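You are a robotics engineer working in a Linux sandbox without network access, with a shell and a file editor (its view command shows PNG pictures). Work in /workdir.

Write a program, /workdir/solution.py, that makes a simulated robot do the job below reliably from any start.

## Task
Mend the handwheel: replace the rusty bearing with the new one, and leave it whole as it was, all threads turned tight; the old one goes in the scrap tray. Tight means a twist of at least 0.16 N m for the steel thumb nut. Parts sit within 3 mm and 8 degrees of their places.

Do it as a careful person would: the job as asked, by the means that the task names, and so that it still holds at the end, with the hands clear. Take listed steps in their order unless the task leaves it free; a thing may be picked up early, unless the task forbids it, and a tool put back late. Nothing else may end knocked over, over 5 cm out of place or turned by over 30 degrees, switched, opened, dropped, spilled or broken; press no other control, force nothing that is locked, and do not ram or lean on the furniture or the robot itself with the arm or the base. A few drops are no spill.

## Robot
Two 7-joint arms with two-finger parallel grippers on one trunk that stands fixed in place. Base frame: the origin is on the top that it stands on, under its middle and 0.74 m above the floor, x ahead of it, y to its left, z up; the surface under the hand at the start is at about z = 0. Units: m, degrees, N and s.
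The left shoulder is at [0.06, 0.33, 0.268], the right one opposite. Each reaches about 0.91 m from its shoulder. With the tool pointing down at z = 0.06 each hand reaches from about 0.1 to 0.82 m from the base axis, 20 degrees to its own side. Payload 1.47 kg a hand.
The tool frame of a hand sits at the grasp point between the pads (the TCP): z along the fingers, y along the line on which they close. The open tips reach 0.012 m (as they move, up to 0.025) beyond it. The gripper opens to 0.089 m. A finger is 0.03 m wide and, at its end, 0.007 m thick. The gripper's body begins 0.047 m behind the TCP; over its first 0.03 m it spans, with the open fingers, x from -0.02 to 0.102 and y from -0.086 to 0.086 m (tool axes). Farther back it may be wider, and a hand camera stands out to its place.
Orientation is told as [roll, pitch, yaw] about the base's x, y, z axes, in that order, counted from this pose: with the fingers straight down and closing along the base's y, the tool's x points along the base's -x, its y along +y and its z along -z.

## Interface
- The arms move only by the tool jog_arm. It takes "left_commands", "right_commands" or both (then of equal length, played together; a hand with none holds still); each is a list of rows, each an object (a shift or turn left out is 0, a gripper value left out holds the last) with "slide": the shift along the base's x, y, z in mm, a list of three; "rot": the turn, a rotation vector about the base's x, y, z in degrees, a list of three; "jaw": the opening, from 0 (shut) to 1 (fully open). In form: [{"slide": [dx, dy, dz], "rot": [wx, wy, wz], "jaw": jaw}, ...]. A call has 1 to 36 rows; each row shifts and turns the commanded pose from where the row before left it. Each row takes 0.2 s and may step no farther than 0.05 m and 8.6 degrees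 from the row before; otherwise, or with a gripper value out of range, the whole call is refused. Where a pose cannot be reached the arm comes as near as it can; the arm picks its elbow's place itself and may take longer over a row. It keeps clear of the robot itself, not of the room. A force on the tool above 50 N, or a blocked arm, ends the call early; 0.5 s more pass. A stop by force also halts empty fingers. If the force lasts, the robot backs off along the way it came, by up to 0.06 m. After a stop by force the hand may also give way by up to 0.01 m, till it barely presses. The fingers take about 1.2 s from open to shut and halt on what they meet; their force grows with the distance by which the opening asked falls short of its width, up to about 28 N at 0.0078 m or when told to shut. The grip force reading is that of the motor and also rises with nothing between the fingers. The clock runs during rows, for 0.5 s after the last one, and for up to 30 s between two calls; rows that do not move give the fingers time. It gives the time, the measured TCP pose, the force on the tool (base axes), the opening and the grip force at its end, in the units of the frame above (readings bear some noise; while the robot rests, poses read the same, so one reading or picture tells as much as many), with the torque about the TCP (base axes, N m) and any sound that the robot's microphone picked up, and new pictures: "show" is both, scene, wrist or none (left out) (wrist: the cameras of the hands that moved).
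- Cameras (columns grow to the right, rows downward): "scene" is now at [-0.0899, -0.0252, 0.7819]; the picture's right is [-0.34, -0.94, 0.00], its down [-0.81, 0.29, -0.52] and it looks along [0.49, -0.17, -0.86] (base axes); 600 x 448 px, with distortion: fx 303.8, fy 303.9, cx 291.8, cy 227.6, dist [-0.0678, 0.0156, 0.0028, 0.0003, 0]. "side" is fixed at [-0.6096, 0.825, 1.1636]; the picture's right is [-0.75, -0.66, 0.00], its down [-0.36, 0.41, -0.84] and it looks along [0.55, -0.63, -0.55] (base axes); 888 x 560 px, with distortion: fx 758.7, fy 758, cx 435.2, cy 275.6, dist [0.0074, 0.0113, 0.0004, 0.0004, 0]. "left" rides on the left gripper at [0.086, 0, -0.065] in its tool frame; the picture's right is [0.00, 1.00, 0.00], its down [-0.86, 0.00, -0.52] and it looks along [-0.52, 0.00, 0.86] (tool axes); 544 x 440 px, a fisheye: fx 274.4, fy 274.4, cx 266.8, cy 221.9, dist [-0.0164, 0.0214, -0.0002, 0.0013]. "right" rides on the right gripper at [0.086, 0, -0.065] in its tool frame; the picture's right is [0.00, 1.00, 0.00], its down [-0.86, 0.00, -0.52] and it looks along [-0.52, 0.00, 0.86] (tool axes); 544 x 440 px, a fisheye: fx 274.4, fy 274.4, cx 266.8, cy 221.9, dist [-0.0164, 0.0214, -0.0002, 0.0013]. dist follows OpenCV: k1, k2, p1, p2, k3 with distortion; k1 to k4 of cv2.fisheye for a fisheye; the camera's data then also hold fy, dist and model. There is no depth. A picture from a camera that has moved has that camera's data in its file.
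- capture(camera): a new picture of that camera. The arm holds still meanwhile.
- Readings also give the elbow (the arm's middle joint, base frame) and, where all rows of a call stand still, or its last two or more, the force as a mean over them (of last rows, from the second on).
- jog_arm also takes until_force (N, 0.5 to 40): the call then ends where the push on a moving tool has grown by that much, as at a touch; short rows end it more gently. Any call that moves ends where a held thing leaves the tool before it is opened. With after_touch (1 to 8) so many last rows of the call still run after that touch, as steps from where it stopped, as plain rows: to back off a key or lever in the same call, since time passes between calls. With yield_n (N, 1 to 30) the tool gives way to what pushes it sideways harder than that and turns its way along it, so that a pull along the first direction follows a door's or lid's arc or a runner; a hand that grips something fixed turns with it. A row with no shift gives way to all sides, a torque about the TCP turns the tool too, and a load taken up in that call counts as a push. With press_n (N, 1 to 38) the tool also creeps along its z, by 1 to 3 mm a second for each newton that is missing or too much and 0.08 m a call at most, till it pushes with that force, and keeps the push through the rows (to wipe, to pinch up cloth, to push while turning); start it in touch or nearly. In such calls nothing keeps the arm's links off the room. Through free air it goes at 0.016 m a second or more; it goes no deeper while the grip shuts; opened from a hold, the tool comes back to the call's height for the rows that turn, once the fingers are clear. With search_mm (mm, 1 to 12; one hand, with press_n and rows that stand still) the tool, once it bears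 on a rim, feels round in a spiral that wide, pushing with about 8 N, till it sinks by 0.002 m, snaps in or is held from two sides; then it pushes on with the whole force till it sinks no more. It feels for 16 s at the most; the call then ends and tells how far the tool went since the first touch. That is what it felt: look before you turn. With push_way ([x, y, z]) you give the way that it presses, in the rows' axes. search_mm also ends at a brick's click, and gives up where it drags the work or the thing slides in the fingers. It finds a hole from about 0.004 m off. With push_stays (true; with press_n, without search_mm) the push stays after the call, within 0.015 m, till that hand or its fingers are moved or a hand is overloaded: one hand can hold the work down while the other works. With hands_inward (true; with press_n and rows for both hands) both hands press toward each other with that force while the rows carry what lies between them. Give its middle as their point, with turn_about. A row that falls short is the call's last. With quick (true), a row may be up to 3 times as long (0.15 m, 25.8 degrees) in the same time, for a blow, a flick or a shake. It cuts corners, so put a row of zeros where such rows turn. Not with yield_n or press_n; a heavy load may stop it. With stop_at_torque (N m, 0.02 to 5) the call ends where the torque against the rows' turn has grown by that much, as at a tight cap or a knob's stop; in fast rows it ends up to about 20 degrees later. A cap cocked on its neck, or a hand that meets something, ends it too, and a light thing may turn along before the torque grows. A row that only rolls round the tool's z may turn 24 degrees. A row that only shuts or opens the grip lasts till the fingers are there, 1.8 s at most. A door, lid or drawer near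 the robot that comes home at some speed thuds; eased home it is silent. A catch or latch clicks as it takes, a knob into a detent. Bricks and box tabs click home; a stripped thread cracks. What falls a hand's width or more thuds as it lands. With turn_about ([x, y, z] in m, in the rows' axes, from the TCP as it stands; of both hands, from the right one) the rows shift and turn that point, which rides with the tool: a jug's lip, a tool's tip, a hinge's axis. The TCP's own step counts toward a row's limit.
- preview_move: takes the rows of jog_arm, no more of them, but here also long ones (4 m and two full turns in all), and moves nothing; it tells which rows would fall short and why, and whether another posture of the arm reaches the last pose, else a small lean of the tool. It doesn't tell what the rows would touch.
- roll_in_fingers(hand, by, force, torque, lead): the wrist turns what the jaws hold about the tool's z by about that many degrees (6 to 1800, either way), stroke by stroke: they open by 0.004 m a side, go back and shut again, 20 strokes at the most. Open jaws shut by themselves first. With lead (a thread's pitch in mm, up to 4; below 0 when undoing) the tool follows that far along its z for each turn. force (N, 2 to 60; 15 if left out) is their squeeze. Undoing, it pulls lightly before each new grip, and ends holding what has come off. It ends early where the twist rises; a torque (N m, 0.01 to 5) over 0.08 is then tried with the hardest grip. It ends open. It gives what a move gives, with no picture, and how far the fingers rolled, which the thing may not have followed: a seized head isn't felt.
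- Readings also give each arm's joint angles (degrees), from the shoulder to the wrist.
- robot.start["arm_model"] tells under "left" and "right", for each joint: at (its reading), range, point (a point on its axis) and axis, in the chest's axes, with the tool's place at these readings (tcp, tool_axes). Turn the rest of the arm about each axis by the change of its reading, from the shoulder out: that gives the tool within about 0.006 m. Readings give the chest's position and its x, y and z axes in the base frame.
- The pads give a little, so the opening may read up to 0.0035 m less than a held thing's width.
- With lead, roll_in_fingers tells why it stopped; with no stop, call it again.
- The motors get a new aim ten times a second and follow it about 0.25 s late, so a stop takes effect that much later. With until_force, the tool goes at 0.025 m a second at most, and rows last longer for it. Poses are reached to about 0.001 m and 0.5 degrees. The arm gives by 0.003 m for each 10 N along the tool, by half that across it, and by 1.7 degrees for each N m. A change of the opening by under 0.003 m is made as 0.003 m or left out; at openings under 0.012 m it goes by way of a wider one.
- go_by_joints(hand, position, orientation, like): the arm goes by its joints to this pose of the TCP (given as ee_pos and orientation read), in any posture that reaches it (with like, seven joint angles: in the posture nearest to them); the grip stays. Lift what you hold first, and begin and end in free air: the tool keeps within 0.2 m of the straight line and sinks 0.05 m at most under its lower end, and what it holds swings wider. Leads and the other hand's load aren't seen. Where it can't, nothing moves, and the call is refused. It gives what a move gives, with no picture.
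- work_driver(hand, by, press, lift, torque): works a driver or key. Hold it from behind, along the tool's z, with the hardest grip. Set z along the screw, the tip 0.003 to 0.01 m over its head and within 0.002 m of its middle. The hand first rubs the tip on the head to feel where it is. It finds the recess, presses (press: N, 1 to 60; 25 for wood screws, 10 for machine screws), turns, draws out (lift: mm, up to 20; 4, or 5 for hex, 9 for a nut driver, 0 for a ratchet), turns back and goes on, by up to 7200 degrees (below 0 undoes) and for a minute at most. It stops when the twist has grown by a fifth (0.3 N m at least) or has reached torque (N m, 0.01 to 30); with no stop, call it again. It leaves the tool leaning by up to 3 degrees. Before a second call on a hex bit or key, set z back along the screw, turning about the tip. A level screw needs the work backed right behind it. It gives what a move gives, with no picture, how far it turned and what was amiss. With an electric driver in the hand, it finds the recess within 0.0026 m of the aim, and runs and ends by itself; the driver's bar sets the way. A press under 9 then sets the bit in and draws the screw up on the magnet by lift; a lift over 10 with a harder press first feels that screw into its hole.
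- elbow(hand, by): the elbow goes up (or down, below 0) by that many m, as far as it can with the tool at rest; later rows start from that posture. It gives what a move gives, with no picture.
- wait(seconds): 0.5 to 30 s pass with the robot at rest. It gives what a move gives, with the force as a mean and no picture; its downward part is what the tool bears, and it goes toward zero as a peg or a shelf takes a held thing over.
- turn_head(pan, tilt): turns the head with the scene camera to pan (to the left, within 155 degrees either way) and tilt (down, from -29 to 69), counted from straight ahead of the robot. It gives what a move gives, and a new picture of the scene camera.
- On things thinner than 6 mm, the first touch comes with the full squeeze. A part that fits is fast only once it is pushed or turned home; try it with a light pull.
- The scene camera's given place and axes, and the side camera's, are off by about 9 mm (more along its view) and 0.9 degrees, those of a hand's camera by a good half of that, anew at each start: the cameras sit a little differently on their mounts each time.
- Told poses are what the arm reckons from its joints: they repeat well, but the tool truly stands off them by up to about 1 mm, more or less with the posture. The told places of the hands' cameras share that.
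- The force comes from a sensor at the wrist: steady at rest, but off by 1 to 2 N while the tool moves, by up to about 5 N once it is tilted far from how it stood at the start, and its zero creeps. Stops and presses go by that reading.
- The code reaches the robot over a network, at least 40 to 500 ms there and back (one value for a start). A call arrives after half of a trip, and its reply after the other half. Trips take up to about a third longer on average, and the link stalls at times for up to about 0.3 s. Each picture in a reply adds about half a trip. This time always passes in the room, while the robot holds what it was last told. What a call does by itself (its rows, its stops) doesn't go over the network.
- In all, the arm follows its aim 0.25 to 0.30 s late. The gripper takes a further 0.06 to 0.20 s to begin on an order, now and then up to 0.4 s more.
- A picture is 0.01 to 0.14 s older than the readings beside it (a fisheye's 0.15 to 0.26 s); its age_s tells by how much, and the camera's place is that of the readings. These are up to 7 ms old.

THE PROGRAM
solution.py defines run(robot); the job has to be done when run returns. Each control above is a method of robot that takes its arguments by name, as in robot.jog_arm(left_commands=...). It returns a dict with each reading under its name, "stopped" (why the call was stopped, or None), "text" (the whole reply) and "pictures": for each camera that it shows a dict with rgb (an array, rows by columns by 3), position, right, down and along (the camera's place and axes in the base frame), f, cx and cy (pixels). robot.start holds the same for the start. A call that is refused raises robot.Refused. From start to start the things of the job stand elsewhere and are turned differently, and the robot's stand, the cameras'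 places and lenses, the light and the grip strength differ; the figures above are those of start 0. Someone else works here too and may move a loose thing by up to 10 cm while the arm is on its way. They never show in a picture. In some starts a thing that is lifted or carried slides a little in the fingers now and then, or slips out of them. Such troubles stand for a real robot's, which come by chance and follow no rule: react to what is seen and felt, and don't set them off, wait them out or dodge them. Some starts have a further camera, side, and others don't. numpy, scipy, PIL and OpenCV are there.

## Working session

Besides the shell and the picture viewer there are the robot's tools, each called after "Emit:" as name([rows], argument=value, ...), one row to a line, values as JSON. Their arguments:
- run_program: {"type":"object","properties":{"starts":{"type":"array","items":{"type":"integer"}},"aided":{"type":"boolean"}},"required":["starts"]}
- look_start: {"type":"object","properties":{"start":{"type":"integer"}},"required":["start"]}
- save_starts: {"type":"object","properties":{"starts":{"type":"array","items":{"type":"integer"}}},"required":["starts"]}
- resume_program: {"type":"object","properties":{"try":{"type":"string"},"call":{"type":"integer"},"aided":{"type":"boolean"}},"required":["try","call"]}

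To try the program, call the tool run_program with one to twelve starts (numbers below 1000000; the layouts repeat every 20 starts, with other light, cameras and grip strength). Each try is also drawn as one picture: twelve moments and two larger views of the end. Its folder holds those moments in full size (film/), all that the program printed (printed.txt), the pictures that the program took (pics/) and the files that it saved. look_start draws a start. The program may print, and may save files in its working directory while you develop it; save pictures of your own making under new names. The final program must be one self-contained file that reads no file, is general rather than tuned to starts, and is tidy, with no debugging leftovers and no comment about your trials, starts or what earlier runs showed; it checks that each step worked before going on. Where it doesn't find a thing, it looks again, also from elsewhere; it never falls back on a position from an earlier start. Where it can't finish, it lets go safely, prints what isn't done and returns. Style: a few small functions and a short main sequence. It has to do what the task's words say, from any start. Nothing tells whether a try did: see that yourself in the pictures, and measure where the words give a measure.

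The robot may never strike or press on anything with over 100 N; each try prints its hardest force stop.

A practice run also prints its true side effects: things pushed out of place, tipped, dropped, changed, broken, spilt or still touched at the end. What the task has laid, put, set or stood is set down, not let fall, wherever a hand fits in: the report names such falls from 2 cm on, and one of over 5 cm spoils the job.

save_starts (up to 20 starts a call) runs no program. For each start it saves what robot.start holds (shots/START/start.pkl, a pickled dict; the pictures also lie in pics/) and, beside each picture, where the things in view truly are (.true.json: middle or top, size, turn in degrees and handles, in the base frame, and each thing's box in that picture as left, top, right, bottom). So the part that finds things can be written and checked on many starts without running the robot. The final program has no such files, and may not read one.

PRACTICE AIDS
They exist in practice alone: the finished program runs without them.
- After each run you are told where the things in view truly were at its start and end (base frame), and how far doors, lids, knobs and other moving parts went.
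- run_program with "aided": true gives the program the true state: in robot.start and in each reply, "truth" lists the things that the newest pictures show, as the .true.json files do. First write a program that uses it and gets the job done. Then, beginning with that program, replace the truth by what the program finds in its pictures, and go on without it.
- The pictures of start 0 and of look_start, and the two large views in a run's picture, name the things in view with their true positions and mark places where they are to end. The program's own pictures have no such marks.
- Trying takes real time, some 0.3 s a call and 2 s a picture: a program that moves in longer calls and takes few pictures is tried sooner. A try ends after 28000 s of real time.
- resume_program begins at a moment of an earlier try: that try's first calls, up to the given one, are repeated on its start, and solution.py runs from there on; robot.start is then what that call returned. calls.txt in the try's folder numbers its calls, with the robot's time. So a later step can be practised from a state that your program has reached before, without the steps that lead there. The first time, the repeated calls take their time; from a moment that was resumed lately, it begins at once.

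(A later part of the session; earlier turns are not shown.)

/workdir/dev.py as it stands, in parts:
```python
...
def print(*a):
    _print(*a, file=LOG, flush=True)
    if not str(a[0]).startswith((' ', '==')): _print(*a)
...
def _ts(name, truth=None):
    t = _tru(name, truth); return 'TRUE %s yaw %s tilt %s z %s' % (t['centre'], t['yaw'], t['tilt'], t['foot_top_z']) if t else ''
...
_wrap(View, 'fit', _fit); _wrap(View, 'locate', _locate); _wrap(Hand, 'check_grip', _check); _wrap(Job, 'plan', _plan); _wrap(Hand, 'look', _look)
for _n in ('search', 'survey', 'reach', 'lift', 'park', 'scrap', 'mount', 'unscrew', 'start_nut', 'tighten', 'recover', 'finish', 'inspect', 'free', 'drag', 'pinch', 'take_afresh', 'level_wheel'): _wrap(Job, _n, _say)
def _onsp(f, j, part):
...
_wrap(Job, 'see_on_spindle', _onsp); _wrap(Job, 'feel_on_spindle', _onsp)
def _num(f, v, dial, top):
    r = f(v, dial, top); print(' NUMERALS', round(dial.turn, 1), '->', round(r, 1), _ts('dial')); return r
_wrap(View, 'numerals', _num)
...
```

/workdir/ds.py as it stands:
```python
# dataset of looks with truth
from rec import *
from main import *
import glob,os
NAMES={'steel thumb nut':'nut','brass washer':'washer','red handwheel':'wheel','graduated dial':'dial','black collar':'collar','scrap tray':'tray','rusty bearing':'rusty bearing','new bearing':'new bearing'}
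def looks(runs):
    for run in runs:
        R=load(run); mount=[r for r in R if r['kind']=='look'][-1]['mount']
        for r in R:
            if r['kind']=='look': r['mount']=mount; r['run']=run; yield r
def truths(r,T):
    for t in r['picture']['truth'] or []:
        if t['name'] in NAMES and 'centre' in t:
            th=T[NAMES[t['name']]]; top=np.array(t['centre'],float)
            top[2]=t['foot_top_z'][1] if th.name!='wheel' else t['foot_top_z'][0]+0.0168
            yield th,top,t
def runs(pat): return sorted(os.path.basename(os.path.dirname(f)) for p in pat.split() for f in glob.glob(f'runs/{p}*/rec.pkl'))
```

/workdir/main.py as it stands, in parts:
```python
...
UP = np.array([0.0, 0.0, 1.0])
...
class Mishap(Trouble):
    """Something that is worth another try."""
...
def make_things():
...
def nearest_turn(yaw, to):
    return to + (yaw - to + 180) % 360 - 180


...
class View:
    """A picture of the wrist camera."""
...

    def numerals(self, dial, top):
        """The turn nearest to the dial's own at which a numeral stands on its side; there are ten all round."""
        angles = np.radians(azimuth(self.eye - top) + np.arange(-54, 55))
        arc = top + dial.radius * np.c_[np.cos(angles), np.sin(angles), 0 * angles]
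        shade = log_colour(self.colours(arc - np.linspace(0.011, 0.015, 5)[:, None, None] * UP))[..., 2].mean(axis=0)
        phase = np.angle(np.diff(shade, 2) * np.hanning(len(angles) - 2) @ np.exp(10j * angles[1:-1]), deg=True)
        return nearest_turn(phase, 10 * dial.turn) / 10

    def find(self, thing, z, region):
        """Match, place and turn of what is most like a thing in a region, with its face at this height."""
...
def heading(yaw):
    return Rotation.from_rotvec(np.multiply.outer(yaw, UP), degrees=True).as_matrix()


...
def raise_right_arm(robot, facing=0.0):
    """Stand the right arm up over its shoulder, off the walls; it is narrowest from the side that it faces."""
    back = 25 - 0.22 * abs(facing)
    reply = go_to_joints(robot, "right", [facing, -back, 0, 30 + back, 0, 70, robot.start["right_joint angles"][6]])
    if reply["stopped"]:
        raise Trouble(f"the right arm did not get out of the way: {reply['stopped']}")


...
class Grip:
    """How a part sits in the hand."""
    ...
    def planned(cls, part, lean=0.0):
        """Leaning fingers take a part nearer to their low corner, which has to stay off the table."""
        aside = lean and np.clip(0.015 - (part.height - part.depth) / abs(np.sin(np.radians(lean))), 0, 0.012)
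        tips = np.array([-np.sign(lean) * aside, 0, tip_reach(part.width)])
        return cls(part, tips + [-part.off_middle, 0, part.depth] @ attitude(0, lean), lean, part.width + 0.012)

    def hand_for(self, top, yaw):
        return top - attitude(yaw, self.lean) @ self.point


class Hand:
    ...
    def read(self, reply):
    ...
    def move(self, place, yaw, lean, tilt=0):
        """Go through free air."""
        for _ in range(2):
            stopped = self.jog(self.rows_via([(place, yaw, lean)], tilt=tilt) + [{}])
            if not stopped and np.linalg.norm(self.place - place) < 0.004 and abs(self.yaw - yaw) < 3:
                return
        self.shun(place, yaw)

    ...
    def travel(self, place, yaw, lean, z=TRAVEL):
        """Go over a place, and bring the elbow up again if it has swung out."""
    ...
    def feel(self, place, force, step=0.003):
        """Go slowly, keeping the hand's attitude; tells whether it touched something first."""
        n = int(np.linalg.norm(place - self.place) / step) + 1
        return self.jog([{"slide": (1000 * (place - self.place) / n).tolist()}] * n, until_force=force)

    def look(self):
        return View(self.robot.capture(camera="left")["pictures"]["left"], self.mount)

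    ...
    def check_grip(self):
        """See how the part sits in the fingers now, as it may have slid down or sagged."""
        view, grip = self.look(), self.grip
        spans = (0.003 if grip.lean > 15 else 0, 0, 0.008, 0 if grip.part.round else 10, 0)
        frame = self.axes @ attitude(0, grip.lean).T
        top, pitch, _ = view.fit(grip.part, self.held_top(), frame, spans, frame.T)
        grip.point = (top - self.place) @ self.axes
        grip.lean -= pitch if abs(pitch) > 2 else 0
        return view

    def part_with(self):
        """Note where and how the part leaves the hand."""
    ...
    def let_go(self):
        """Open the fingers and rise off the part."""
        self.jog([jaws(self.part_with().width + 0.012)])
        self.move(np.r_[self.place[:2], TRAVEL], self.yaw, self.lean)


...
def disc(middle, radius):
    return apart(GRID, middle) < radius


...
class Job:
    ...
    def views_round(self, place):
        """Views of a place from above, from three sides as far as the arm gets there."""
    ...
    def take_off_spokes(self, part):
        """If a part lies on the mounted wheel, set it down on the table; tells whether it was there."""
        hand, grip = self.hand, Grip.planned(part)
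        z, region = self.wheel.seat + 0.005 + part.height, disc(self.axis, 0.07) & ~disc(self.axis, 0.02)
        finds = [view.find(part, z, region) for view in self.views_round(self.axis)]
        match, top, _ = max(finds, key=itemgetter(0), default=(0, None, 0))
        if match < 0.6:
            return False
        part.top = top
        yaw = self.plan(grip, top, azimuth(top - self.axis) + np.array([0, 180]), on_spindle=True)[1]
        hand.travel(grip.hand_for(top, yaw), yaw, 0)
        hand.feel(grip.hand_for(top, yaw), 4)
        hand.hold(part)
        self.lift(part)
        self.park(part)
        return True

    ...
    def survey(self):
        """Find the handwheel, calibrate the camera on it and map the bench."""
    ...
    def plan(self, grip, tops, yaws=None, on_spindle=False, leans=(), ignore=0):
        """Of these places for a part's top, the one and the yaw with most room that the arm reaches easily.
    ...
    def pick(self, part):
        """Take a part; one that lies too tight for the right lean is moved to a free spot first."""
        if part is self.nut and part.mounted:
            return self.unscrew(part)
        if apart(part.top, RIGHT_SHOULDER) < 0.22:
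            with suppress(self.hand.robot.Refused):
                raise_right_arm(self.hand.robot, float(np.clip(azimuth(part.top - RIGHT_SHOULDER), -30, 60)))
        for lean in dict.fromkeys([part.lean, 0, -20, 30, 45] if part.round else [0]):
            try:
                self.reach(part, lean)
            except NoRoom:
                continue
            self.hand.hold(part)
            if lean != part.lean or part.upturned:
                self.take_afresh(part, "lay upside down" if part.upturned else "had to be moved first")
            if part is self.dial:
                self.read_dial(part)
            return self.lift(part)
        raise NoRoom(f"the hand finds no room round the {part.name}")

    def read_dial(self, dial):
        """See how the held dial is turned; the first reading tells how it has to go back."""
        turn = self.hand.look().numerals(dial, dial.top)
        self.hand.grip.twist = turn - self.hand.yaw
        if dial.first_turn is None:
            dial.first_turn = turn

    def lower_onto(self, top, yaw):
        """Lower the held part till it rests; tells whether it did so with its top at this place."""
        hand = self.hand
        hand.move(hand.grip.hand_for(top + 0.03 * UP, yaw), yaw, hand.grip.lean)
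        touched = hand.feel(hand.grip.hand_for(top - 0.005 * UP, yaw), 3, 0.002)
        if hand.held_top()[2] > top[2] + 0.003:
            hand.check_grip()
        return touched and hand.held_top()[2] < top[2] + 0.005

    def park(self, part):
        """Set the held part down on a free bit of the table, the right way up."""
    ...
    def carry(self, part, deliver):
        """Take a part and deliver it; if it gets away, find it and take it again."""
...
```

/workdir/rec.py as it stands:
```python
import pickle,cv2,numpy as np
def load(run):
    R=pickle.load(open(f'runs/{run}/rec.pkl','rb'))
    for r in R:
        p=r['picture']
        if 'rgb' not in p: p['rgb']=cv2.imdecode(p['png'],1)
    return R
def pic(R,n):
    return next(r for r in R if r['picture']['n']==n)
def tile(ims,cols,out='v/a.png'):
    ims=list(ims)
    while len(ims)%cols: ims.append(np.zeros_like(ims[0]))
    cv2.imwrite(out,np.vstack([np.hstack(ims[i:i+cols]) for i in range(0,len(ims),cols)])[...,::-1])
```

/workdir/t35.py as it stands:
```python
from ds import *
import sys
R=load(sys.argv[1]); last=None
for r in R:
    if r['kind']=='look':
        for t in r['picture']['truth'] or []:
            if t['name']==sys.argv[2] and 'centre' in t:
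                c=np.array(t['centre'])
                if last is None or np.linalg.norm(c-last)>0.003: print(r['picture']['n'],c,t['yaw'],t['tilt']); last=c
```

```bash
cd /workdir && python3 - <<'EOF'
s = open('main.py').read()
def rep(a, b):
    global s
    assert s.count(a) == 1, (s.count(a), a)
    s = s.replace(a, b)
rep('''        hand, grip = self.hand, Grip.planned(part)
        z, region = self.wheel.seat + 0.005 + part.height, disc(self.axis, 0.07) & ~disc(self.axis, 0.02)
        finds = [view.find(part, z, region) for view in self.views_round(self.axis)]
        match, top, _ = max(finds, key=itemgetter(0), default=(0, None, 0))
        if match < 0.6:
            return False
''', '''        hand, grip, views = self.hand, Grip.planned(part), self.views_round(self.axis)
        z, region = self.wheel.seat + 0.005 + part.height, disc(self.axis, 0.07) & ~disc(self.axis, 0.02)
        tops = [view.find(part, z, region)[1] for view in views]
        matches = [np.mean([view.match(part, top) for view in views]) for top in tops]
        if max(matches, default=0) < 0.45:
            return False
        top = tops[np.argmax(matches)]
''')
rep('''        top = tops[np.argmax(matches)]
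        part.top = top
''', '''        part.top = top = tops[np.argmax(matches)]
''')
open('main.py', 'w').write(s)
EOF
cat > t43.py <<'EOF'
from ds import *
T={t.name:t for t in make_things()}
def ev(run,ns,axis):
    V=[View(r['picture'],r['mount']) for r in looks([run]) if r['picture']['n'] in ns]; out=[]
    for n in 'washer','nut':
        p=T[n]; tops=[v.find(p,0.1128+0.005+p.height,disc(axis,0.07)&~disc(axis,0.02))[1] for v in V]
        m=[np.mean([v.match(p,t) for v in V]) for t in tops]; out.append('%s %.2f %s'%(n,max(m),tops[np.argmax(m)].round(4)))
    print(run,len(V),*out)
ev('042_start82',range(165,174),np.array([0.282,0.07,0]))
for run,a in ('042_start82',(0.282,0.07)),('042_start79',(0.282,0.07)),('042_start83',(0.232,0.12)),('042_start85',(0.232,-0.03)): ev(run,(8,10,14),np.r_[a,0])
EOF
python3 t43.py; cat main.py dev.py > solution.py
```

```text
042_start82 3 washer 0.94 [0.272  0.0439 0.1228] nut 0.11 [0.244  0.0574 0.1353]
042_start82 3 washer 0.01 [0.2881 0.1053 0.1228] nut 0.21 [0.3051 0.008  0.1353]
042_start79 3 washer 0.00 [0.297  0.0505 0.1228] nut 0.16 [0.29   0.0917 0.1353]
042_start83 3 washer 0.04 [0.2346 0.1594 0.1228] nut 0.22 [0.2241 0.0499 0.1353]
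042_start85 3 washer 0.02 [0.1991 0.005  0.1228] nut 0.14 [ 0.2196 -0.0403  0.1353]
```

Emit:
run_program(starts=[82,72,112,100,101,94,89,90,91,93,95,96], aided=true)

```text
start 82: the program ran to its end; ended at 721 s after 434 calls; force stops 0; side effects: none; picture: runs/043_start82/film.png
truly, at the start (base frame, m): new bearing middle [0.364, -0.016, 0.007], turned 108.0 degrees; graduated dial middle [0.282, 0.07, 0.086], turned -90.0 degrees; red handwheel middle [0.282, 0.07, 0.13], turned -90.0 degrees; brass washer middle [0.282, 0.07, 0.125], turned -90.0 degrees; steel thumb nut middle [0.282, 0.07, 0.136], turned -90.0 degrees; rusty bearing middle [0.282, 0.07, 0.057], turned -90.0 degrees; scrap tray top [0.452, -0.12, 0.004], turned 90.0 degrees; scrap tray middle [0.452, -0.12, 0.012], turned -90.0 degrees; handwheel leaflet middle [0.548, 0.182, 0.133], turned -89.0 degrees
truly, at the end (base frame, m): new bearing middle [0.282, 0.07, 0.057], turned -68.0 degrees; graduated dial middle [0.282, 0.07, 0.086], turned -89.0 degrees; red handwheel middle [0.282, 0.07, 0.13], turned -91.0 degrees; brass washer middle [0.281, 0.07, 0.125], turned -89.0 degrees; steel thumb nut middle [0.282, 0.07, 0.136], turned -42.0 degrees; rusty bearing middle [0.452, -0.121, 0.011], turned 45.0 degrees; scrap tray top [0.452, -0.12, 0.004], turned 90.0 degrees; handwheel leaflet middle [0.548, 0.182, 0.133], turned -89.0 degrees; scrap tray middle [0.452, -0.12, 0.012], turned -90.0 degrees
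Trying again: the wheel slipped out of the fingers.
Trying again: the dial slipped out of the fingers.
Trying again: the dial slipped out of the fingers.

start 72: the program ran to its end; ended at 667 s after 411 calls; force stops 0; side effects: none; picture: runs/043_start72/film.png
truly, at the start (base frame, m): new bearing middle [0.037, -0.175, 0.007], turned -126.0 degrees; graduated dial middle [0.132, 0.02, 0.086], turned -90.0 degrees; red handwheel middle [0.132, 0.02, 0.13], turned -90.0 degrees; brass washer middle [0.132, 0.02, 0.125], turned -90.0 degrees; steel thumb nut middle [0.132, 0.02, 0.136], turned -90.0 degrees; rusty bearing middle [0.132, 0.02, 0.057], turned -90.0 degrees; scrap tray top [0.302, -0.17, 0.004], turned 90.0 degrees; handwheel leaflet middle [0.474, 0.006, 0.133], turned -87.0 degrees; scrap tray middle [0.302, -0.17, 0.012], turned -90.0 degrees
truly, at the end (base frame, m): new bearing middle [0.132, 0.02, 0.057], turned -159.0 degrees; graduated dial middle [0.132, 0.02, 0.086], turned -89.0 degrees; red handwheel middle [0.132, 0.02, 0.13], turned -90.0 degrees; brass washer middle [0.132, 0.019, 0.125], turned -90.0 degrees; steel thumb nut middle [0.132, 0.02, 0.136], turned -46.0 degrees; rusty bearing middle [0.302, -0.169, 0.011], turned 76.0 degrees; scrap tray top [0.302, -0.17, 0.004], turned 90.0 degrees; scrap tray middle [0.302, -0.17, 0.012], turned -90.0 degrees; handwheel leaflet middle [0.474, 0.006, 0.133], turned -87.0 degrees
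Trying again: the dial slipped out of the fingers.
Trying again: the collar slipped out of the fingers.

start 112: the program ran to its end; ended at 854 s after 432 calls; force stops 0; side effects: none; picture: runs/043_start112/film.png
truly, at the start (base frame, m): new bearing middle [0.037, -0.175, 0.007], turned -126.0 degrees; graduated dial middle [0.132, 0.02, 0.086], turned -90.0 degrees; red handwheel middle [0.132, 0.02, 0.13], turned -90.0 degrees; brass washer middle [0.132, 0.02, 0.125], turned -90.0 degrees; steel thumb nut middle [0.132, 0.02, 0.136], turned -90.0 degrees; scrap tray top [0.302, -0.17, 0.004], turned 90.0 degrees; handwheel leaflet middle [0.474, 0.006, 0.133], turned -87.0 degrees; scrap tray middle [0.302, -0.17, 0.012], turned -90.0 degrees
truly, at the end (base frame, m): new bearing middle [0.132, 0.02, 0.057], turned -156.0 degrees; graduated dial middle [0.132, 0.02, 0.086], turned -90.0 degrees; red handwheel middle [0.132, 0.02, 0.13], turned -90.0 degrees; brass washer middle [0.133, 0.02, 0.125], turned -134.0 degrees; steel thumb nut middle [0.132, 0.02, 0.136], turned -42.0 degrees; rusty bearing middle [0.304, -0.17, 0.011], turned 83.0 degrees; scrap tray top [0.302, -0.17, 0.004], turned 90.0 degrees; scrap tray middle [0.302, -0.17, 0.012], turned -90.0 degrees; handwheel leaflet middle [0.474, 0.006, 0.133], turned -87.0 degrees
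Trying again: the rusty bearing slipped out of the fingers.
Trying again: the dial slipped out of the fingers.
Trying again: the washer slipped out of the fingers.

start 100: the program ran to its end; ended at 716 s after 367 calls; force stops 0; side effects: none; picture: runs/043_start100/film.png
truly, at the start (base frame, m): new bearing middle [0.209, -0.346, 0.007], turned 44.0 degrees; graduated dial middle [0.282, -0.13, 0.086], turned -90.0 degrees; red handwheel middle [0.282, -0.13, 0.13], turned -90.0 degrees; brass washer middle [0.282, -0.13, 0.125], turned -90.0 degrees; steel thumb nut middle [0.282, -0.13, 0.136], turned -90.0 degrees; rusty bearing middle [0.282, -0.13, 0.057], turned -90.0 degrees; scrap tray top [0.452, -0.32, 0.004], turned 90.0 degrees; handwheel leaflet middle [0.617, -0.058, 0.133], turned -91.0 degrees; scrap tray middle [0.452, -0.32, 0.012], turned -90.0 degrees; short spacer middle [0.332, 0.245, 0.012], turned -90.0 degrees
truly, at the end (base frame, m): new bearing middle [0.282, -0.13, 0.057], turned 28.0 degrees; graduated dial middle [0.282, -0.13, 0.086], turned -89.0 degrees; red handwheel middle [0.282, -0.13, 0.13], turned -90.0 degrees; brass washer middle [0.283, -0.13, 0.125], turned -82.0 degrees; steel thumb nut middle [0.282, -0.13, 0.136], turned -71.0 degrees; rusty bearing middle [0.452, -0.32, 0.011], turned 50.0 degrees; scrap tray top [0.452, -0.32, 0.004], turned 90.0 degrees; scrap tray middle [0.452, -0.32, 0.012], turned -90.0 degrees; handwheel leaflet middle [0.617, -0.058, 0.133], turned -91.0 degrees

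start 101: the program ran to its end; ended at 673 s after 400 calls; force stops 0; side effects: none; picture: runs/043_start101/film.png
truly, at the start (base frame, m): new bearing middle [0.222, -0.288, 0.007], turned -160.0 degrees; graduated dial middle [0.232, -0.08, 0.086], turned -90.0 degrees; red handwheel middle [0.232, -0.08, 0.13], turned -90.0 degrees; brass washer middle [0.232, -0.08, 0.125], turned -90.0 degrees; steel thumb nut middle [0.232, -0.08, 0.136], turned -90.0 degrees; rusty bearing middle [0.232, -0.08, 0.057], turned -90.0 degrees; scrap tray top [0.402, -0.27, 0.004], turned 90.0 degrees; handwheel leaflet middle [0.583, -0.143, 0.133], turned -93.0 degrees; scrap tray middle [0.402, -0.27, 0.012], turned -90.0 degrees
truly, at the end (base frame, m): new bearing middle [0.232, -0.08, 0.057], turned -177.0 degrees; graduated dial middle [0.232, -0.08, 0.086], turned -89.0 degrees; red handwheel middle [0.232, -0.08, 0.13], turned -90.0 degrees; brass washer middle [0.232, -0.081, 0.125], turned -83.0 degrees; steel thumb nut middle [0.232, -0.08, 0.136], turned -55.0 degrees; rusty bearing middle [0.403, -0.27, 0.011], turned 66.0 degrees; scrap tray top [0.402, -0.27, 0.004], turned 90.0 degrees; scrap tray middle [0.402, -0.27, 0.012], turned -90.0 degrees; handwheel leaflet middle [0.583, -0.143, 0.133], turned -93.0 degrees
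Trying again: the washer slipped out of the fingers.

start 94: the program ran to its end; ended at 652 s after 395 calls; force stops 0; side effects: none; picture: runs/043_start94/film.png
truly, at the start (base frame, m): new bearing middle [0.129, -0.178, 0.007], turned -120.0 degrees; graduated dial middle [0.132, 0.02, 0.086], turned -90.0 degrees; red handwheel middle [0.132, 0.02, 0.13], turned -90.0 degrees; brass washer middle [0.132, 0.02, 0.125], turned -90.0 degrees; steel thumb nut middle [0.132, 0.02, 0.136], turned -90.0 degrees; rusty bearing middle [0.132, 0.02, 0.057], turned -90.0 degrees; scrap tray top [0.302, -0.17, 0.004], turned 90.0 degrees; handwheel leaflet middle [0.48, -0.01, 0.133], turned -94.0 degrees; scrap tray middle [0.302, -0.17, 0.012], turned -90.0 degrees
truly, at the end (base frame, m): new bearing middle [0.132, 0.02, 0.057], turned -144.0 degrees; graduated dial middle [0.132, 0.02, 0.086], turned -89.0 degrees; red handwheel middle [0.132, 0.02, 0.13], turned -90.0 degrees; brass washer middle [0.132, 0.02, 0.125], turned -90.0 degrees; steel thumb nut middle [0.132, 0.02, 0.136], turned -45.0 degrees; rusty bearing middle [0.303, -0.17, 0.011], turned 73.0 degrees; scrap tray top [0.302, -0.17, 0.004], turned 90.0 degrees; scrap tray middle [0.302, -0.17, 0.012], turned -90.0 degrees; handwheel leaflet middle [0.48, -0.01, 0.133], turned -94.0 degrees
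Trying again: the dial slipped out of the fingers.

start 89: the program ran to its end; ended at 676 s after 370 calls; force stops 0; side effects: none; picture: runs/043_start89/film.png
truly, at the start (base frame, m): new bearing middle [0.227, -0.042, 0.007], turned 33.0 degrees; graduated dial middle [0.282, 0.07, 0.086], turned -90.0 degrees; red handwheel middle [0.282, 0.07, 0.13], turned -90.0 degrees; brass washer middle [0.282, 0.07, 0.125], turned -90.0 degrees; steel thumb nut middle [0.282, 0.07, 0.136], turned -90.0 degrees; rusty bearing middle [0.282, 0.07, 0.057], turned -90.0 degrees; scrap tray top [0.353, -0.079, 0.004], turned -118.0 degrees; scrap tray middle [0.353, -0.079, 0.012], turned 62.0 degrees; handwheel leaflet middle [0.567, -0.003, 0.133], turned -87.0 degrees
truly, at the end (base frame, m): new bearing middle [0.282, 0.07, 0.057], turned 51.0 degrees; graduated dial middle [0.282, 0.07, 0.086], turned -90.0 degrees; red handwheel middle [0.282, 0.07, 0.13], turned -91.0 degrees; brass washer middle [0.283, 0.07, 0.125], turned -89.0 degrees; steel thumb nut middle [0.282, 0.07, 0.136], turned -41.0 degrees; rusty bearing middle [0.352, -0.078, 0.011], turned -141.0 degrees; scrap tray top [0.353, -0.079, 0.004], turned -118.0 degrees; scrap tray middle [0.353, -0.079, 0.012], turned 62.0 degrees; handwheel leaflet middle [0.567, -0.003, 0.133], turned -87.0 degrees

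start 90: the program ran to its end; ended at 747 s after 369 calls; force stops 0; side effects: none; picture: runs/043_start90/film.png
truly, at the start (base frame, m): new bearing middle [0.372, 0.028, 0.007], turned -74.0 degrees; graduated dial middle [0.282, 0.07, 0.086], turned -90.0 degrees; red handwheel middle [0.282, 0.07, 0.13], turned -90.0 degrees; brass washer middle [0.282, 0.07, 0.125], turned -90.0 degrees; steel thumb nut middle [0.282, 0.07, 0.136], turned -90.0 degrees; rusty bearing middle [0.282, 0.07, 0.057], turned -90.0 degrees; scrap tray top [0.452, -0.12, 0.004], turned 90.0 degrees; scrap tray middle [0.452, -0.12, 0.012], turned -90.0 degrees; handwheel leaflet middle [0.639, 0.143, 0.133], turned -89.0 degrees; short spacer middle [0.332, 0.445, 0.012], turned -90.0 degrees
truly, at the end (base frame, m): new bearing middle [0.282, 0.07, 0.057], turned 136.0 degrees; graduated dial middle [0.282, 0.07, 0.086], turned -90.0 degrees; red handwheel middle [0.282, 0.07, 0.13], turned -91.0 degrees; brass washer middle [0.282, 0.069, 0.125], turned -89.0 degrees; steel thumb nut middle [0.282, 0.07, 0.136], turned -37.0 degrees; rusty bearing middle [0.451, -0.12, 0.011], turned 46.0 degrees; scrap tray top [0.452, -0.12, 0.004], turned 90.0 degrees; scrap tray middle [0.452, -0.12, 0.012], turned -90.0 degrees; handwheel leaflet middle [0.639, 0.143, 0.133], turned -89.0 degrees

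start 91: the program ran to its end; ended at 634 s after 367 calls; force stops 0; side effects: none; picture: runs/043_start91/film.png
truly, at the start (base frame, m): new bearing middle [0.282, 0.021, 0.007], turned 25.0 degrees; graduated dial middle [0.182, 0.07, 0.086], turned -90.0 degrees; red handwheel middle [0.182, 0.07, 0.13], turned -90.0 degrees; brass washer middle [0.182, 0.07, 0.125], turned -90.0 degrees; steel thumb nut middle [0.182, 0.07, 0.136], turned -90.0 degrees; rusty bearing middle [0.182, 0.07, 0.057], turned -90.0 degrees; scrap tray top [0.251, -0.101, 0.004], turned -76.0 degrees; handwheel leaflet middle [0.471, 0.053, 0.133], turned -76.0 degrees; scrap tray middle [0.251, -0.101, 0.012], turned 104.0 degrees
truly, at the end (base frame, m): new bearing middle [0.182, 0.07, 0.057], turned -31.0 degrees; graduated dial middle [0.182, 0.07, 0.086], turned -89.0 degrees; red handwheel middle [0.182, 0.07, 0.13], turned -90.0 degrees; brass washer middle [0.182, 0.07, 0.125], turned -90.0 degrees; steel thumb nut middle [0.182, 0.07, 0.136], turned -54.0 degrees; rusty bearing middle [0.25, -0.101, 0.011], turned -78.0 degrees; scrap tray top [0.251, -0.101, 0.004], turned -76.0 degrees; scrap tray middle [0.251, -0.101, 0.012], turned 104.0 degrees; handwheel leaflet middle [0.471, 0.053, 0.133], turned -76.0 degrees

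start 93: the program ran to its end; ended at 597 s after 376 calls; force stops 0; side effects: none; picture: runs/043_start93/film.png
truly, at the start (base frame, m): new bearing middle [0.386, -0.128, 0.007], turned -171.0 degrees; graduated dial middle [0.282, -0.03, 0.086], turned -90.0 degrees; red handwheel middle [0.282, -0.03, 0.13], turned -90.0 degrees; brass washer middle [0.282, -0.03, 0.125], turned -90.0 degrees; steel thumb nut middle [0.282, -0.03, 0.136], turned -90.0 degrees; rusty bearing middle [0.282, -0.03, 0.057], turned -90.0 degrees; scrap tray top [0.231, -0.184, 0.004], turned 85.0 degrees; scrap tray middle [0.231, -0.184, 0.012], turned -95.0 degrees; handwheel leaflet middle [0.589, 0.053, 0.133], turned -85.0 degrees
truly, at the end (base frame, m): new bearing middle [0.282, -0.03, 0.057], turned 169.0 degrees; graduated dial middle [0.282, -0.03, 0.086], turned -89.0 degrees; red handwheel middle [0.282, -0.03, 0.13], turned -90.0 degrees; brass washer middle [0.283, -0.03, 0.125], turned 179.0 degrees; steel thumb nut middle [0.282, -0.03, 0.136], turned -47.0 degrees; rusty bearing middle [0.23, -0.184, 0.011], turned -118.0 degrees; scrap tray top [0.231, -0.184, 0.004], turned 85.0 degrees; scrap tray middle [0.231, -0.184, 0.012], turned -95.0 degrees; handwheel leaflet middle [0.589, 0.053, 0.133], turned -85.0 degrees

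start 95: the program ran to its end; ended at 729 s after 388 calls; force stops 0; side effects: none; picture: runs/043_start95/film.png
truly, at the start (base frame, m): new bearing middle [0.339, 0.042, 0.007], turned 160.0 degrees; graduated dial middle [0.232, 0.12, 0.086], turned -90.0 degrees; red handwheel middle [0.232, 0.12, 0.13], turned -90.0 degrees; brass washer middle [0.232, 0.12, 0.125], turned -90.0 degrees; steel thumb nut middle [0.232, 0.12, 0.136], turned -90.0 degrees; rusty bearing middle [0.232, 0.12, 0.057], turned -90.0 degrees; scrap tray top [0.22, -0.091, 0.004], turned -24.0 degrees; handwheel leaflet middle [0.538, 0.019, 0.133], turned -79.0 degrees; short spacer middle [0.282, 0.495, 0.012], turned -90.0 degrees
truly, at the end (base frame, m): new bearing middle [0.232, 0.12, 0.057], turned -53.0 degrees; graduated dial middle [0.232, 0.12, 0.086], turned -89.0 degrees; red handwheel middle [0.232, 0.12, 0.13], turned -91.0 degrees; brass washer middle [0.233, 0.12, 0.125], turned -44.0 degrees; steel thumb nut middle [0.232, 0.12, 0.136], turned -41.0 degrees; rusty bearing middle [0.221, -0.092, 0.011], turned -62.0 degrees; scrap tray top [0.22, -0.091, 0.004], turned -24.0 degrees; scrap tray middle [0.22, -0.091, 0.012], turned 156.0 degrees; handwheel leaflet middle [0.538, 0.019, 0.133], turned -79.0 degrees
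Trying again: the collar slipped out of the fingers.

start 96: the program ran to its end; ended at 615 s after 374 calls; force stops 0; side effects: none; picture: runs/043_start96/film.png
truly, at the start (base frame, m): new bearing middle [0.228, -0.106, 0.007], turned 142.0 degrees; graduated dial middle [0.282, 0.07, 0.086], turned -90.0 degrees; red handwheel middle [0.282, 0.07, 0.13], turned -90.0 degrees; brass washer middle [0.282, 0.07, 0.125], turned -90.0 degrees; steel thumb nut middle [0.282, 0.07, 0.136], turned -90.0 degrees; rusty bearing middle [0.282, 0.07, 0.057], turned -90.0 degrees; scrap tray top [0.452, -0.12, 0.004], turned 90.0 degrees; handwheel leaflet middle [0.595, 0.181, 0.133], turned -82.0 degrees; scrap tray middle [0.452, -0.12, 0.012], turned -90.0 degrees
truly, at the end (base frame, m): new bearing middle [0.282, 0.07, 0.057], turned 176.0 degrees; graduated dial middle [0.282, 0.07, 0.086], turned -93.0 degrees; red handwheel middle [0.282, 0.07, 0.13], turned -89.0 degrees; brass washer middle [0.283, 0.07, 0.125], turned -89.0 degrees; steel thumb nut middle [0.282, 0.07, 0.136], turned -49.0 degrees; rusty bearing middle [0.452, -0.119, 0.011], turned 45.0 degrees; scrap tray top [0.452, -0.12, 0.004], turned 90.0 degrees; handwheel leaflet middle [0.595, 0.181, 0.133], turned -82.0 degrees; scrap tray middle [0.452, -0.12, 0.012], turned -90.0 degrees
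```

```bash
cd /workdir && grep -h "NUMERALS\|GRIP dial\|LOCATE dial" runs/042_start81/log.txt | cut -c1-230; grep -A14 "== mount dial" runs/042_start81/log.txt | cut -c1-170; python3 t35.py 042_start81 'graduated dial' | tail -20; grep -c REFUSED runs/043_*/log.txt; grep -h "go_0" runs/043_start{72,112,100,101,94}/log.txt | cut -c1-60
```

```text
 NUMERALS 0.0 -> 17.6 TRUE [0.232, -0.08, 0.086] yaw -90.0 tilt 0 z [0.076, 0.096]
 GRIP dial #142 point [0.2 0.  6.1] fit [ 0.2 -0.   5.4] 0.0  lean 0.0 -> 0.0 m0.91 top [ 0.3603 -0.0093  0.2051] TRUE [0.361, -0.01, 0.195] yaw -56.0 tilt 0 z [0.184, 0.205] OFF [ 0.9  0.1 -0.6]
 LOCATE dial #235 [ 0.3601 -0.0104  0.02  ] -> [ 0.3597 -0.0104  0.02  ] 51.5 m1.00 TRUE [0.361, -0.011, 0.01] yaw -56.0 tilt 0 z [0.0, 0.02]
 LOCATE dial #237 [ 0.3597 -0.0104  0.02  ] -> [ 0.3599 -0.0102  0.02  ] 51.5 m0.99 TRUE [0.361, -0.011, 0.01] yaw -56.0 tilt 0 z [0.0, 0.02]
 NUMERALS 51.5 -> 53.4 TRUE [0.361, -0.011, 0.01] yaw -56.0 tilt 0 z [0.0, 0.02]
 GRIP dial #247 point [-0.3  0.   5.4] fit [-0.3  0.   6.1] 0.0  lean 0.1 -> 0.1 m0.97 top [ 0.2317 -0.08    0.2041] TRUE [0.232, -0.081, 0.195] yaw -97.0 tilt 0 z [0.184, 0.205] OFF [ 1.1 -0.2 -0.2]
 GRIP dial #249 point [-0.3  0.   6.1] fit [-0.3  0.   5.8] 0.0  lean 0.1 -> 0.1 m0.92 top [ 0.2318 -0.0799  0.1703] TRUE [0.232, -0.081, 0.16] yaw -96.0 tilt 0 z [0.15, 0.17] OFF [ 1.  -0.1  0. ]
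== mount dial
 PLAN dial [ 0.2316 -0.0796  0.096 ] yaw 96 swing -17 0.2s
  #246 381s jog6  p[0.2318, -0.0803, 0.2102] o[0.2, 0.0, 95.8] F[0.0, 0.1, -1.0] M[0.0, 0.01, 0.01] g0.0564 J[33, -4, 34, 124, 3, 60, -19] 
 GRIP dial #247 point [-0.3  0.   5.4] fit [-0.3  0.   6.1] 0.0  lean 0.1 -> 0.1 m0.97 top [ 0.2317 -0.08    0.2041] TRUE [0.232, -0.081, 0.195] yaw -97.0 tilt 0 z [0.184
  #248 382s jog3  p[0.2318, -0.0802, 0.1761] o[0.1, 0.5, 96.3] F[-0.1, 0.0, -1.3] M[0.01, 0.0, 0.0] g0.0564 J[33, -2, 34, 128, 2, 53, -18] 
 GRIP dial #249 point [-0.3  0.   6.1] fit [-0.3  0.   5.8] 0.0  lean 0.1 -> 0.1 m0.92 top [ 0.2318 -0.0799  0.1703] TRUE [0.232, -0.081, 0.16] yaw -96.0 tilt 0 z [0.15, 
  #250 383s jog2  p[0.2314, -0.0797, 0.1701] o[-0.1, 0.0, 95.8] F[0.0, 0.0, -1.2] M[0.01, 0.02, 0.01] g0.0564 J[33, -1, 34, 128, 1, 53, -17] 
  #251 389s jog25 until_force=7 p[0.2316, -0.0792, 0.1019] o[-0.1, 0.0, 95.8] F[-0.2, 0.0, -1.3] M[0.01, -0.02, 0.0] g0.0564 J[34, 7, 34, 132, -6, 42, -12] stopped in row
  #252 390s jog1  jaw0.070 p[0.2317, -0.0793, 0.102] o[-0.1, 0.0, 95.8] F[-0.1, -0.1, 0.4] M[0.02, 0.0, 0.01] g0.0699 J[34, 7, 34, 132, -6, 42, -12] 
  #253 392s jog5  p[0.2311, -0.0795, 0.2095] o[-0.1, 0.1, 95.8] F[-0.3, 0.1, 0.3] M[0.01, -0.03, 0.0] g0.0699 J[33, -5, 34, 124, 3, 59, -19] 
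== reach wheel 
  #254 393s jog1  jaw0.050 p[0.2311, -0.0795, 0.2096] o[-0.1, 0.0, 95.8] F[-0.1, 0.0, 0.4] M[0.01, 0.0, -0.01] g0.0500 J[33, -5, 34, 124, 3, 59, -19] 
 PLAN wheel [0.1999 0.1101 0.0168] yaw 227 swing 105 0.8s
  #257 397s jog18  p[0.1923, 0.1006, 0.21] o[0.1, -0.3, -132.5] F[-0.3, -0.1, 0.7] M[0.03, -0.02, 0.0] g0.0500 J[19, -51, 34, 154, 27, 74, 81] 
 LOCATE wheel #258 [0.1999 0.1101 0.0168] -> [0.199  0.1094 0.0168] 227.6 m0.99 TRUE [0.2, 0.11, 0.034] yaw 137.0 tilt 0 z [0.0, 0.068]
6 [ 0.232 -0.08   0.086] -90.0 0
142 [ 0.361 -0.01   0.195] -56.0 0
160 [ 0.361 -0.011  0.01 ] -56.0 0
247 [ 0.232 -0.081  0.195] -97.0 0
249 [ 0.232 -0.081  0.16 ] -96.0 0
258 [ 0.232 -0.08   0.086] -97.0 0
runs/043_start100/log.txt:0
runs/043_start101/log.txt:0
runs/043_start112/log.txt:0
runs/043_start72/log.txt:0
runs/043_start82/log.txt:0
runs/043_start89/log.txt:0
runs/043_start90/log.txt:0
runs/043_start91/log.txt:0
runs/043_start93/log.txt:0
runs/043_start94/log.txt:0
runs/043_start95/log.txt:0
runs/043_start96/log.txt:0
  #1 2s go_0  p[0.3166, -0.048, 0.3772] o[0.0, 0.0, -0.1] F[
  #224 370s go_0  p[0.2938, -0.1661, 0.21] o[0.0, 30.0, 161.
  #1 3s go_0  p[0.318, -0.0335, 0.4129] o[0.1, 0.0, 0.0] F[0
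  #203 421s go_0  p[0.2942, -0.1666, 0.2099] o[0.1, 29.9, 16
  #1 2s go_0  p[0.4627, -0.0188, 0.3399] o[0.0, 0.0, 0.1] F[
  #183 368s go_0  p[0.4449, -0.3175, 0.2103] o[0.0, 29.8, 16
  #1 2s go_0  p[0.3877, -0.0547, 0.3369] o[0.0, 0.0, 0.0] F[
  #185 328s go_0  p[0.3942, -0.2694, 0.2098] o[0.0, 30.3, 17
  #1 2s go_0  p[0.3913, -0.01, 0.4009] o[0.0, 0.0, 0.0] F[0.
  #209 354s go_0  p[0.2953, -0.167, 0.2106] o[0.0, 30.1, 161
```

```bash
cd /workdir && cat > t44.py <<'EOF'
from ds import *
T={t.name:t for t in make_things()}; d=T['dial']; E=[]
for run in runs('041 042 043'):
    R=load(run); out=[]
    first=[float(l.split('->')[1].split()[0]) for l in open(f'runs/{run}/log.txt') if 'NUMERALS' in l]
    if not first: continue
    for r in R:
        if r['kind']=='grip' and r['name']=='dial':
            t=[t for t in r['picture']['truth'] if t['name']=='graduated dial' and 'centre' in t]
            if not t: continue
            v=View(r['picture'],r['mount']); d.turn=t[0]['yaw']+90+first[0]
            out.append(v.numerals(d,r['place']+r['axes']@r['after'][0])-d.turn)
    E+=out; print(run,np.round(out,1))
print(np.std(E),np.abs(E).max())
EOF
python3 t44.py
```

```text
041_start47 [ 0.4 -0.4  0.6]
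041_start54 [ 0.9 -0.2 -0.1]
041_start63 [-0.9  0.2 -0.1]
041_start67 [-0.1 -0.5  0.4]
041_start71 [-0.1 -1.4 -1.2]
041_start72 [-1.2]
041_start73 [ 1.1 -0.6 -0.6]
041_start74 [-1.1 -1.3  0.4]
041_start75 [1.  1.8 2. ]
041_start76 [1.9 1.1 1.5]
041_start77 [1.5 1.1 1.3]
041_start78 [-0.6 -0.5 -0.7]
042_start72 [-0.8]
042_start79 [-3.8 -2.1 -2.2]
042_start80 [-0.3 -1.3  0.5]
042_start81 [0.4 1.  0.2]
042_start83 [-1.5 -1.6 -1.5]
042_start84 [1.4 0.6 1.2]
042_start85 [0.3 1.5 0.5]
042_start86 [1.5 1.4 1.1]
042_start87 [-1.   0.2 -0.1]
042_start88 [1.2 2.5 2.8]
042_start92 [-0.9]
043_start100 [ 0.1 -0.2  1.4]
043_start101 [-0.2  0.8 -0.1]
043_start112 [ 0.4 -1.5 -0.7]
043_start72 [ 0.4 -1.  -0.2]
043_start82 [-0.6 -1.3 -1. ]
043_start89 [0.  0.3 0.1]
043_start90 [-0.1 -2.2 -1.2]
043_start91 [-0.7 -0.6  0.6]
043_start93 [-1.1  0.5  0.2]
043_start94 [ 0.7 -1.  -0.1 -0.7]
043_start95 [-0.2 -0.4 -0.3]
043_start96 [1.1 0.2 1.8]
1.111338302416605 3.753051043783465
```

```bash
cd /workdir && cat > p44.py <<'EOF'
s = open('main.py').read()
def rep(a, b):
    global s
    assert s.count(a) == 1, (s.count(a), a)
    s = s.replace(a, b)
rep('''    def numerals(self, dial, top):
        """The turn nearest to the dial's own at which a numeral stands on its side; there are ten all round."""''',
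'''    def numerals(self, dial, top, turn):
        """The turn nearest to this one at which a numeral stands on the dial's side; there are ten all round."""''')
rep('''10 * dial.turn) / 10''', '''10 * turn) / 10''')
rep('''as it may have slid down or sagged."""''', '''as it may have slid down, sagged or turned."""''')
rep('''        grip.lean -= pitch if abs(pitch) > 2 else 0
''', '''        grip.lean -= pitch if abs(pitch) > 2 else 0
        if grip.part.name == "dial":
            grip.twist = view.numerals(grip.part, top, self.yaw + grip.twist) - self.yaw
''')
rep('''            if part is self.dial:
                self.read_dial(part)
''', '''            if part.keyed and part.first_turn is None:
                self.hand.check_grip()
                part.first_turn = self.hand.yaw + self.hand.grip.twist
''')
a = s.index('    def read_dial'); b = s.index('    def lower_onto')
s = s[:a] + s[b:]
rep('''            hand.check_grip()
            hand.move(hand.grip.hand_for(self.clear_of_stud''', '''            hand.check_grip()
            if part.keyed:
                yaw = nearest_turn(part.first_turn - hand.grip.twist, yaw)
            hand.move(hand.grip.hand_for(self.clear_of_stud''')
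open('main.py', 'w').write(s)
d = open('dev.py').read()
d = d.replace("def _num(f, v, dial, top):\n    r = f(v, dial, top); print(' NUMERALS', round(dial.turn, 1)", "def _num(f, v, dial, top, turn):\n    r = f(v, dial, top, turn); print(' NUMERALS', round(turn, 1)")
d = d.replace("'take_afresh', 'level_wheel')", "'take_afresh', 'level_wheel', 'take_off_spokes')")
open('dev.py', 'w').write(d)
EOF
python3 p44.py; cat > test_spokes.py <<'EOF'


# ======== test: lay small parts on the wheel's spokes and fetch them again
def _run(robot):
    job = Job(robot); raise_right_arm(robot); job.survey(); hand, wheel = job.hand, job.wheel
    for part in job.nut, job.washer: job.carry(part, job.park)
    rng = np.random.default_rng(int(abs(robot.start['pictures']['left']['position'][0]) * 1e5) + int(abs(job.new.top[1]) * 1e5))
    def fetch(part):
        state = [0]
        def pick(p, f=job.pick):
            if not state[0]: state[0] = 1; raise Mishap('TEST')
            return f(p)
        job.pick = pick; job.carry(part, job.park); del job.pick
        hand.look(); print('FETCHED', _ts(part.name))
    for part in job.washer, job.nut:
        job.carry(part, lambda part: None)
        a = wheel.turn + rng.choice([120, 240]); r = rng.choice([0.034, 0.04, 0.056])
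        top = job.axis + heading(a)[:, 0] * r + (0.12 + part.height) * UP
        yaw = job.plan(hand.grip, top, [a, a + 180], on_spindle=True)[1]
        try:
            hand.travel(hand.grip.hand_for(top, yaw), yaw, 0); hand.feel(hand.grip.hand_for(top - 0.01 * UP, yaw), 2, 0.002); hand.let_go()
        except Mishap: pass
        hand.look(); print('PUT', part.name, r, _ts(part.name))
        try: fetch(part)
        except Trouble as t: print('FAILED', t, _ts(part.name)); return
EOF
cat main.py dev.py test_spokes.py > solution.py
```

```text
(no output)
```

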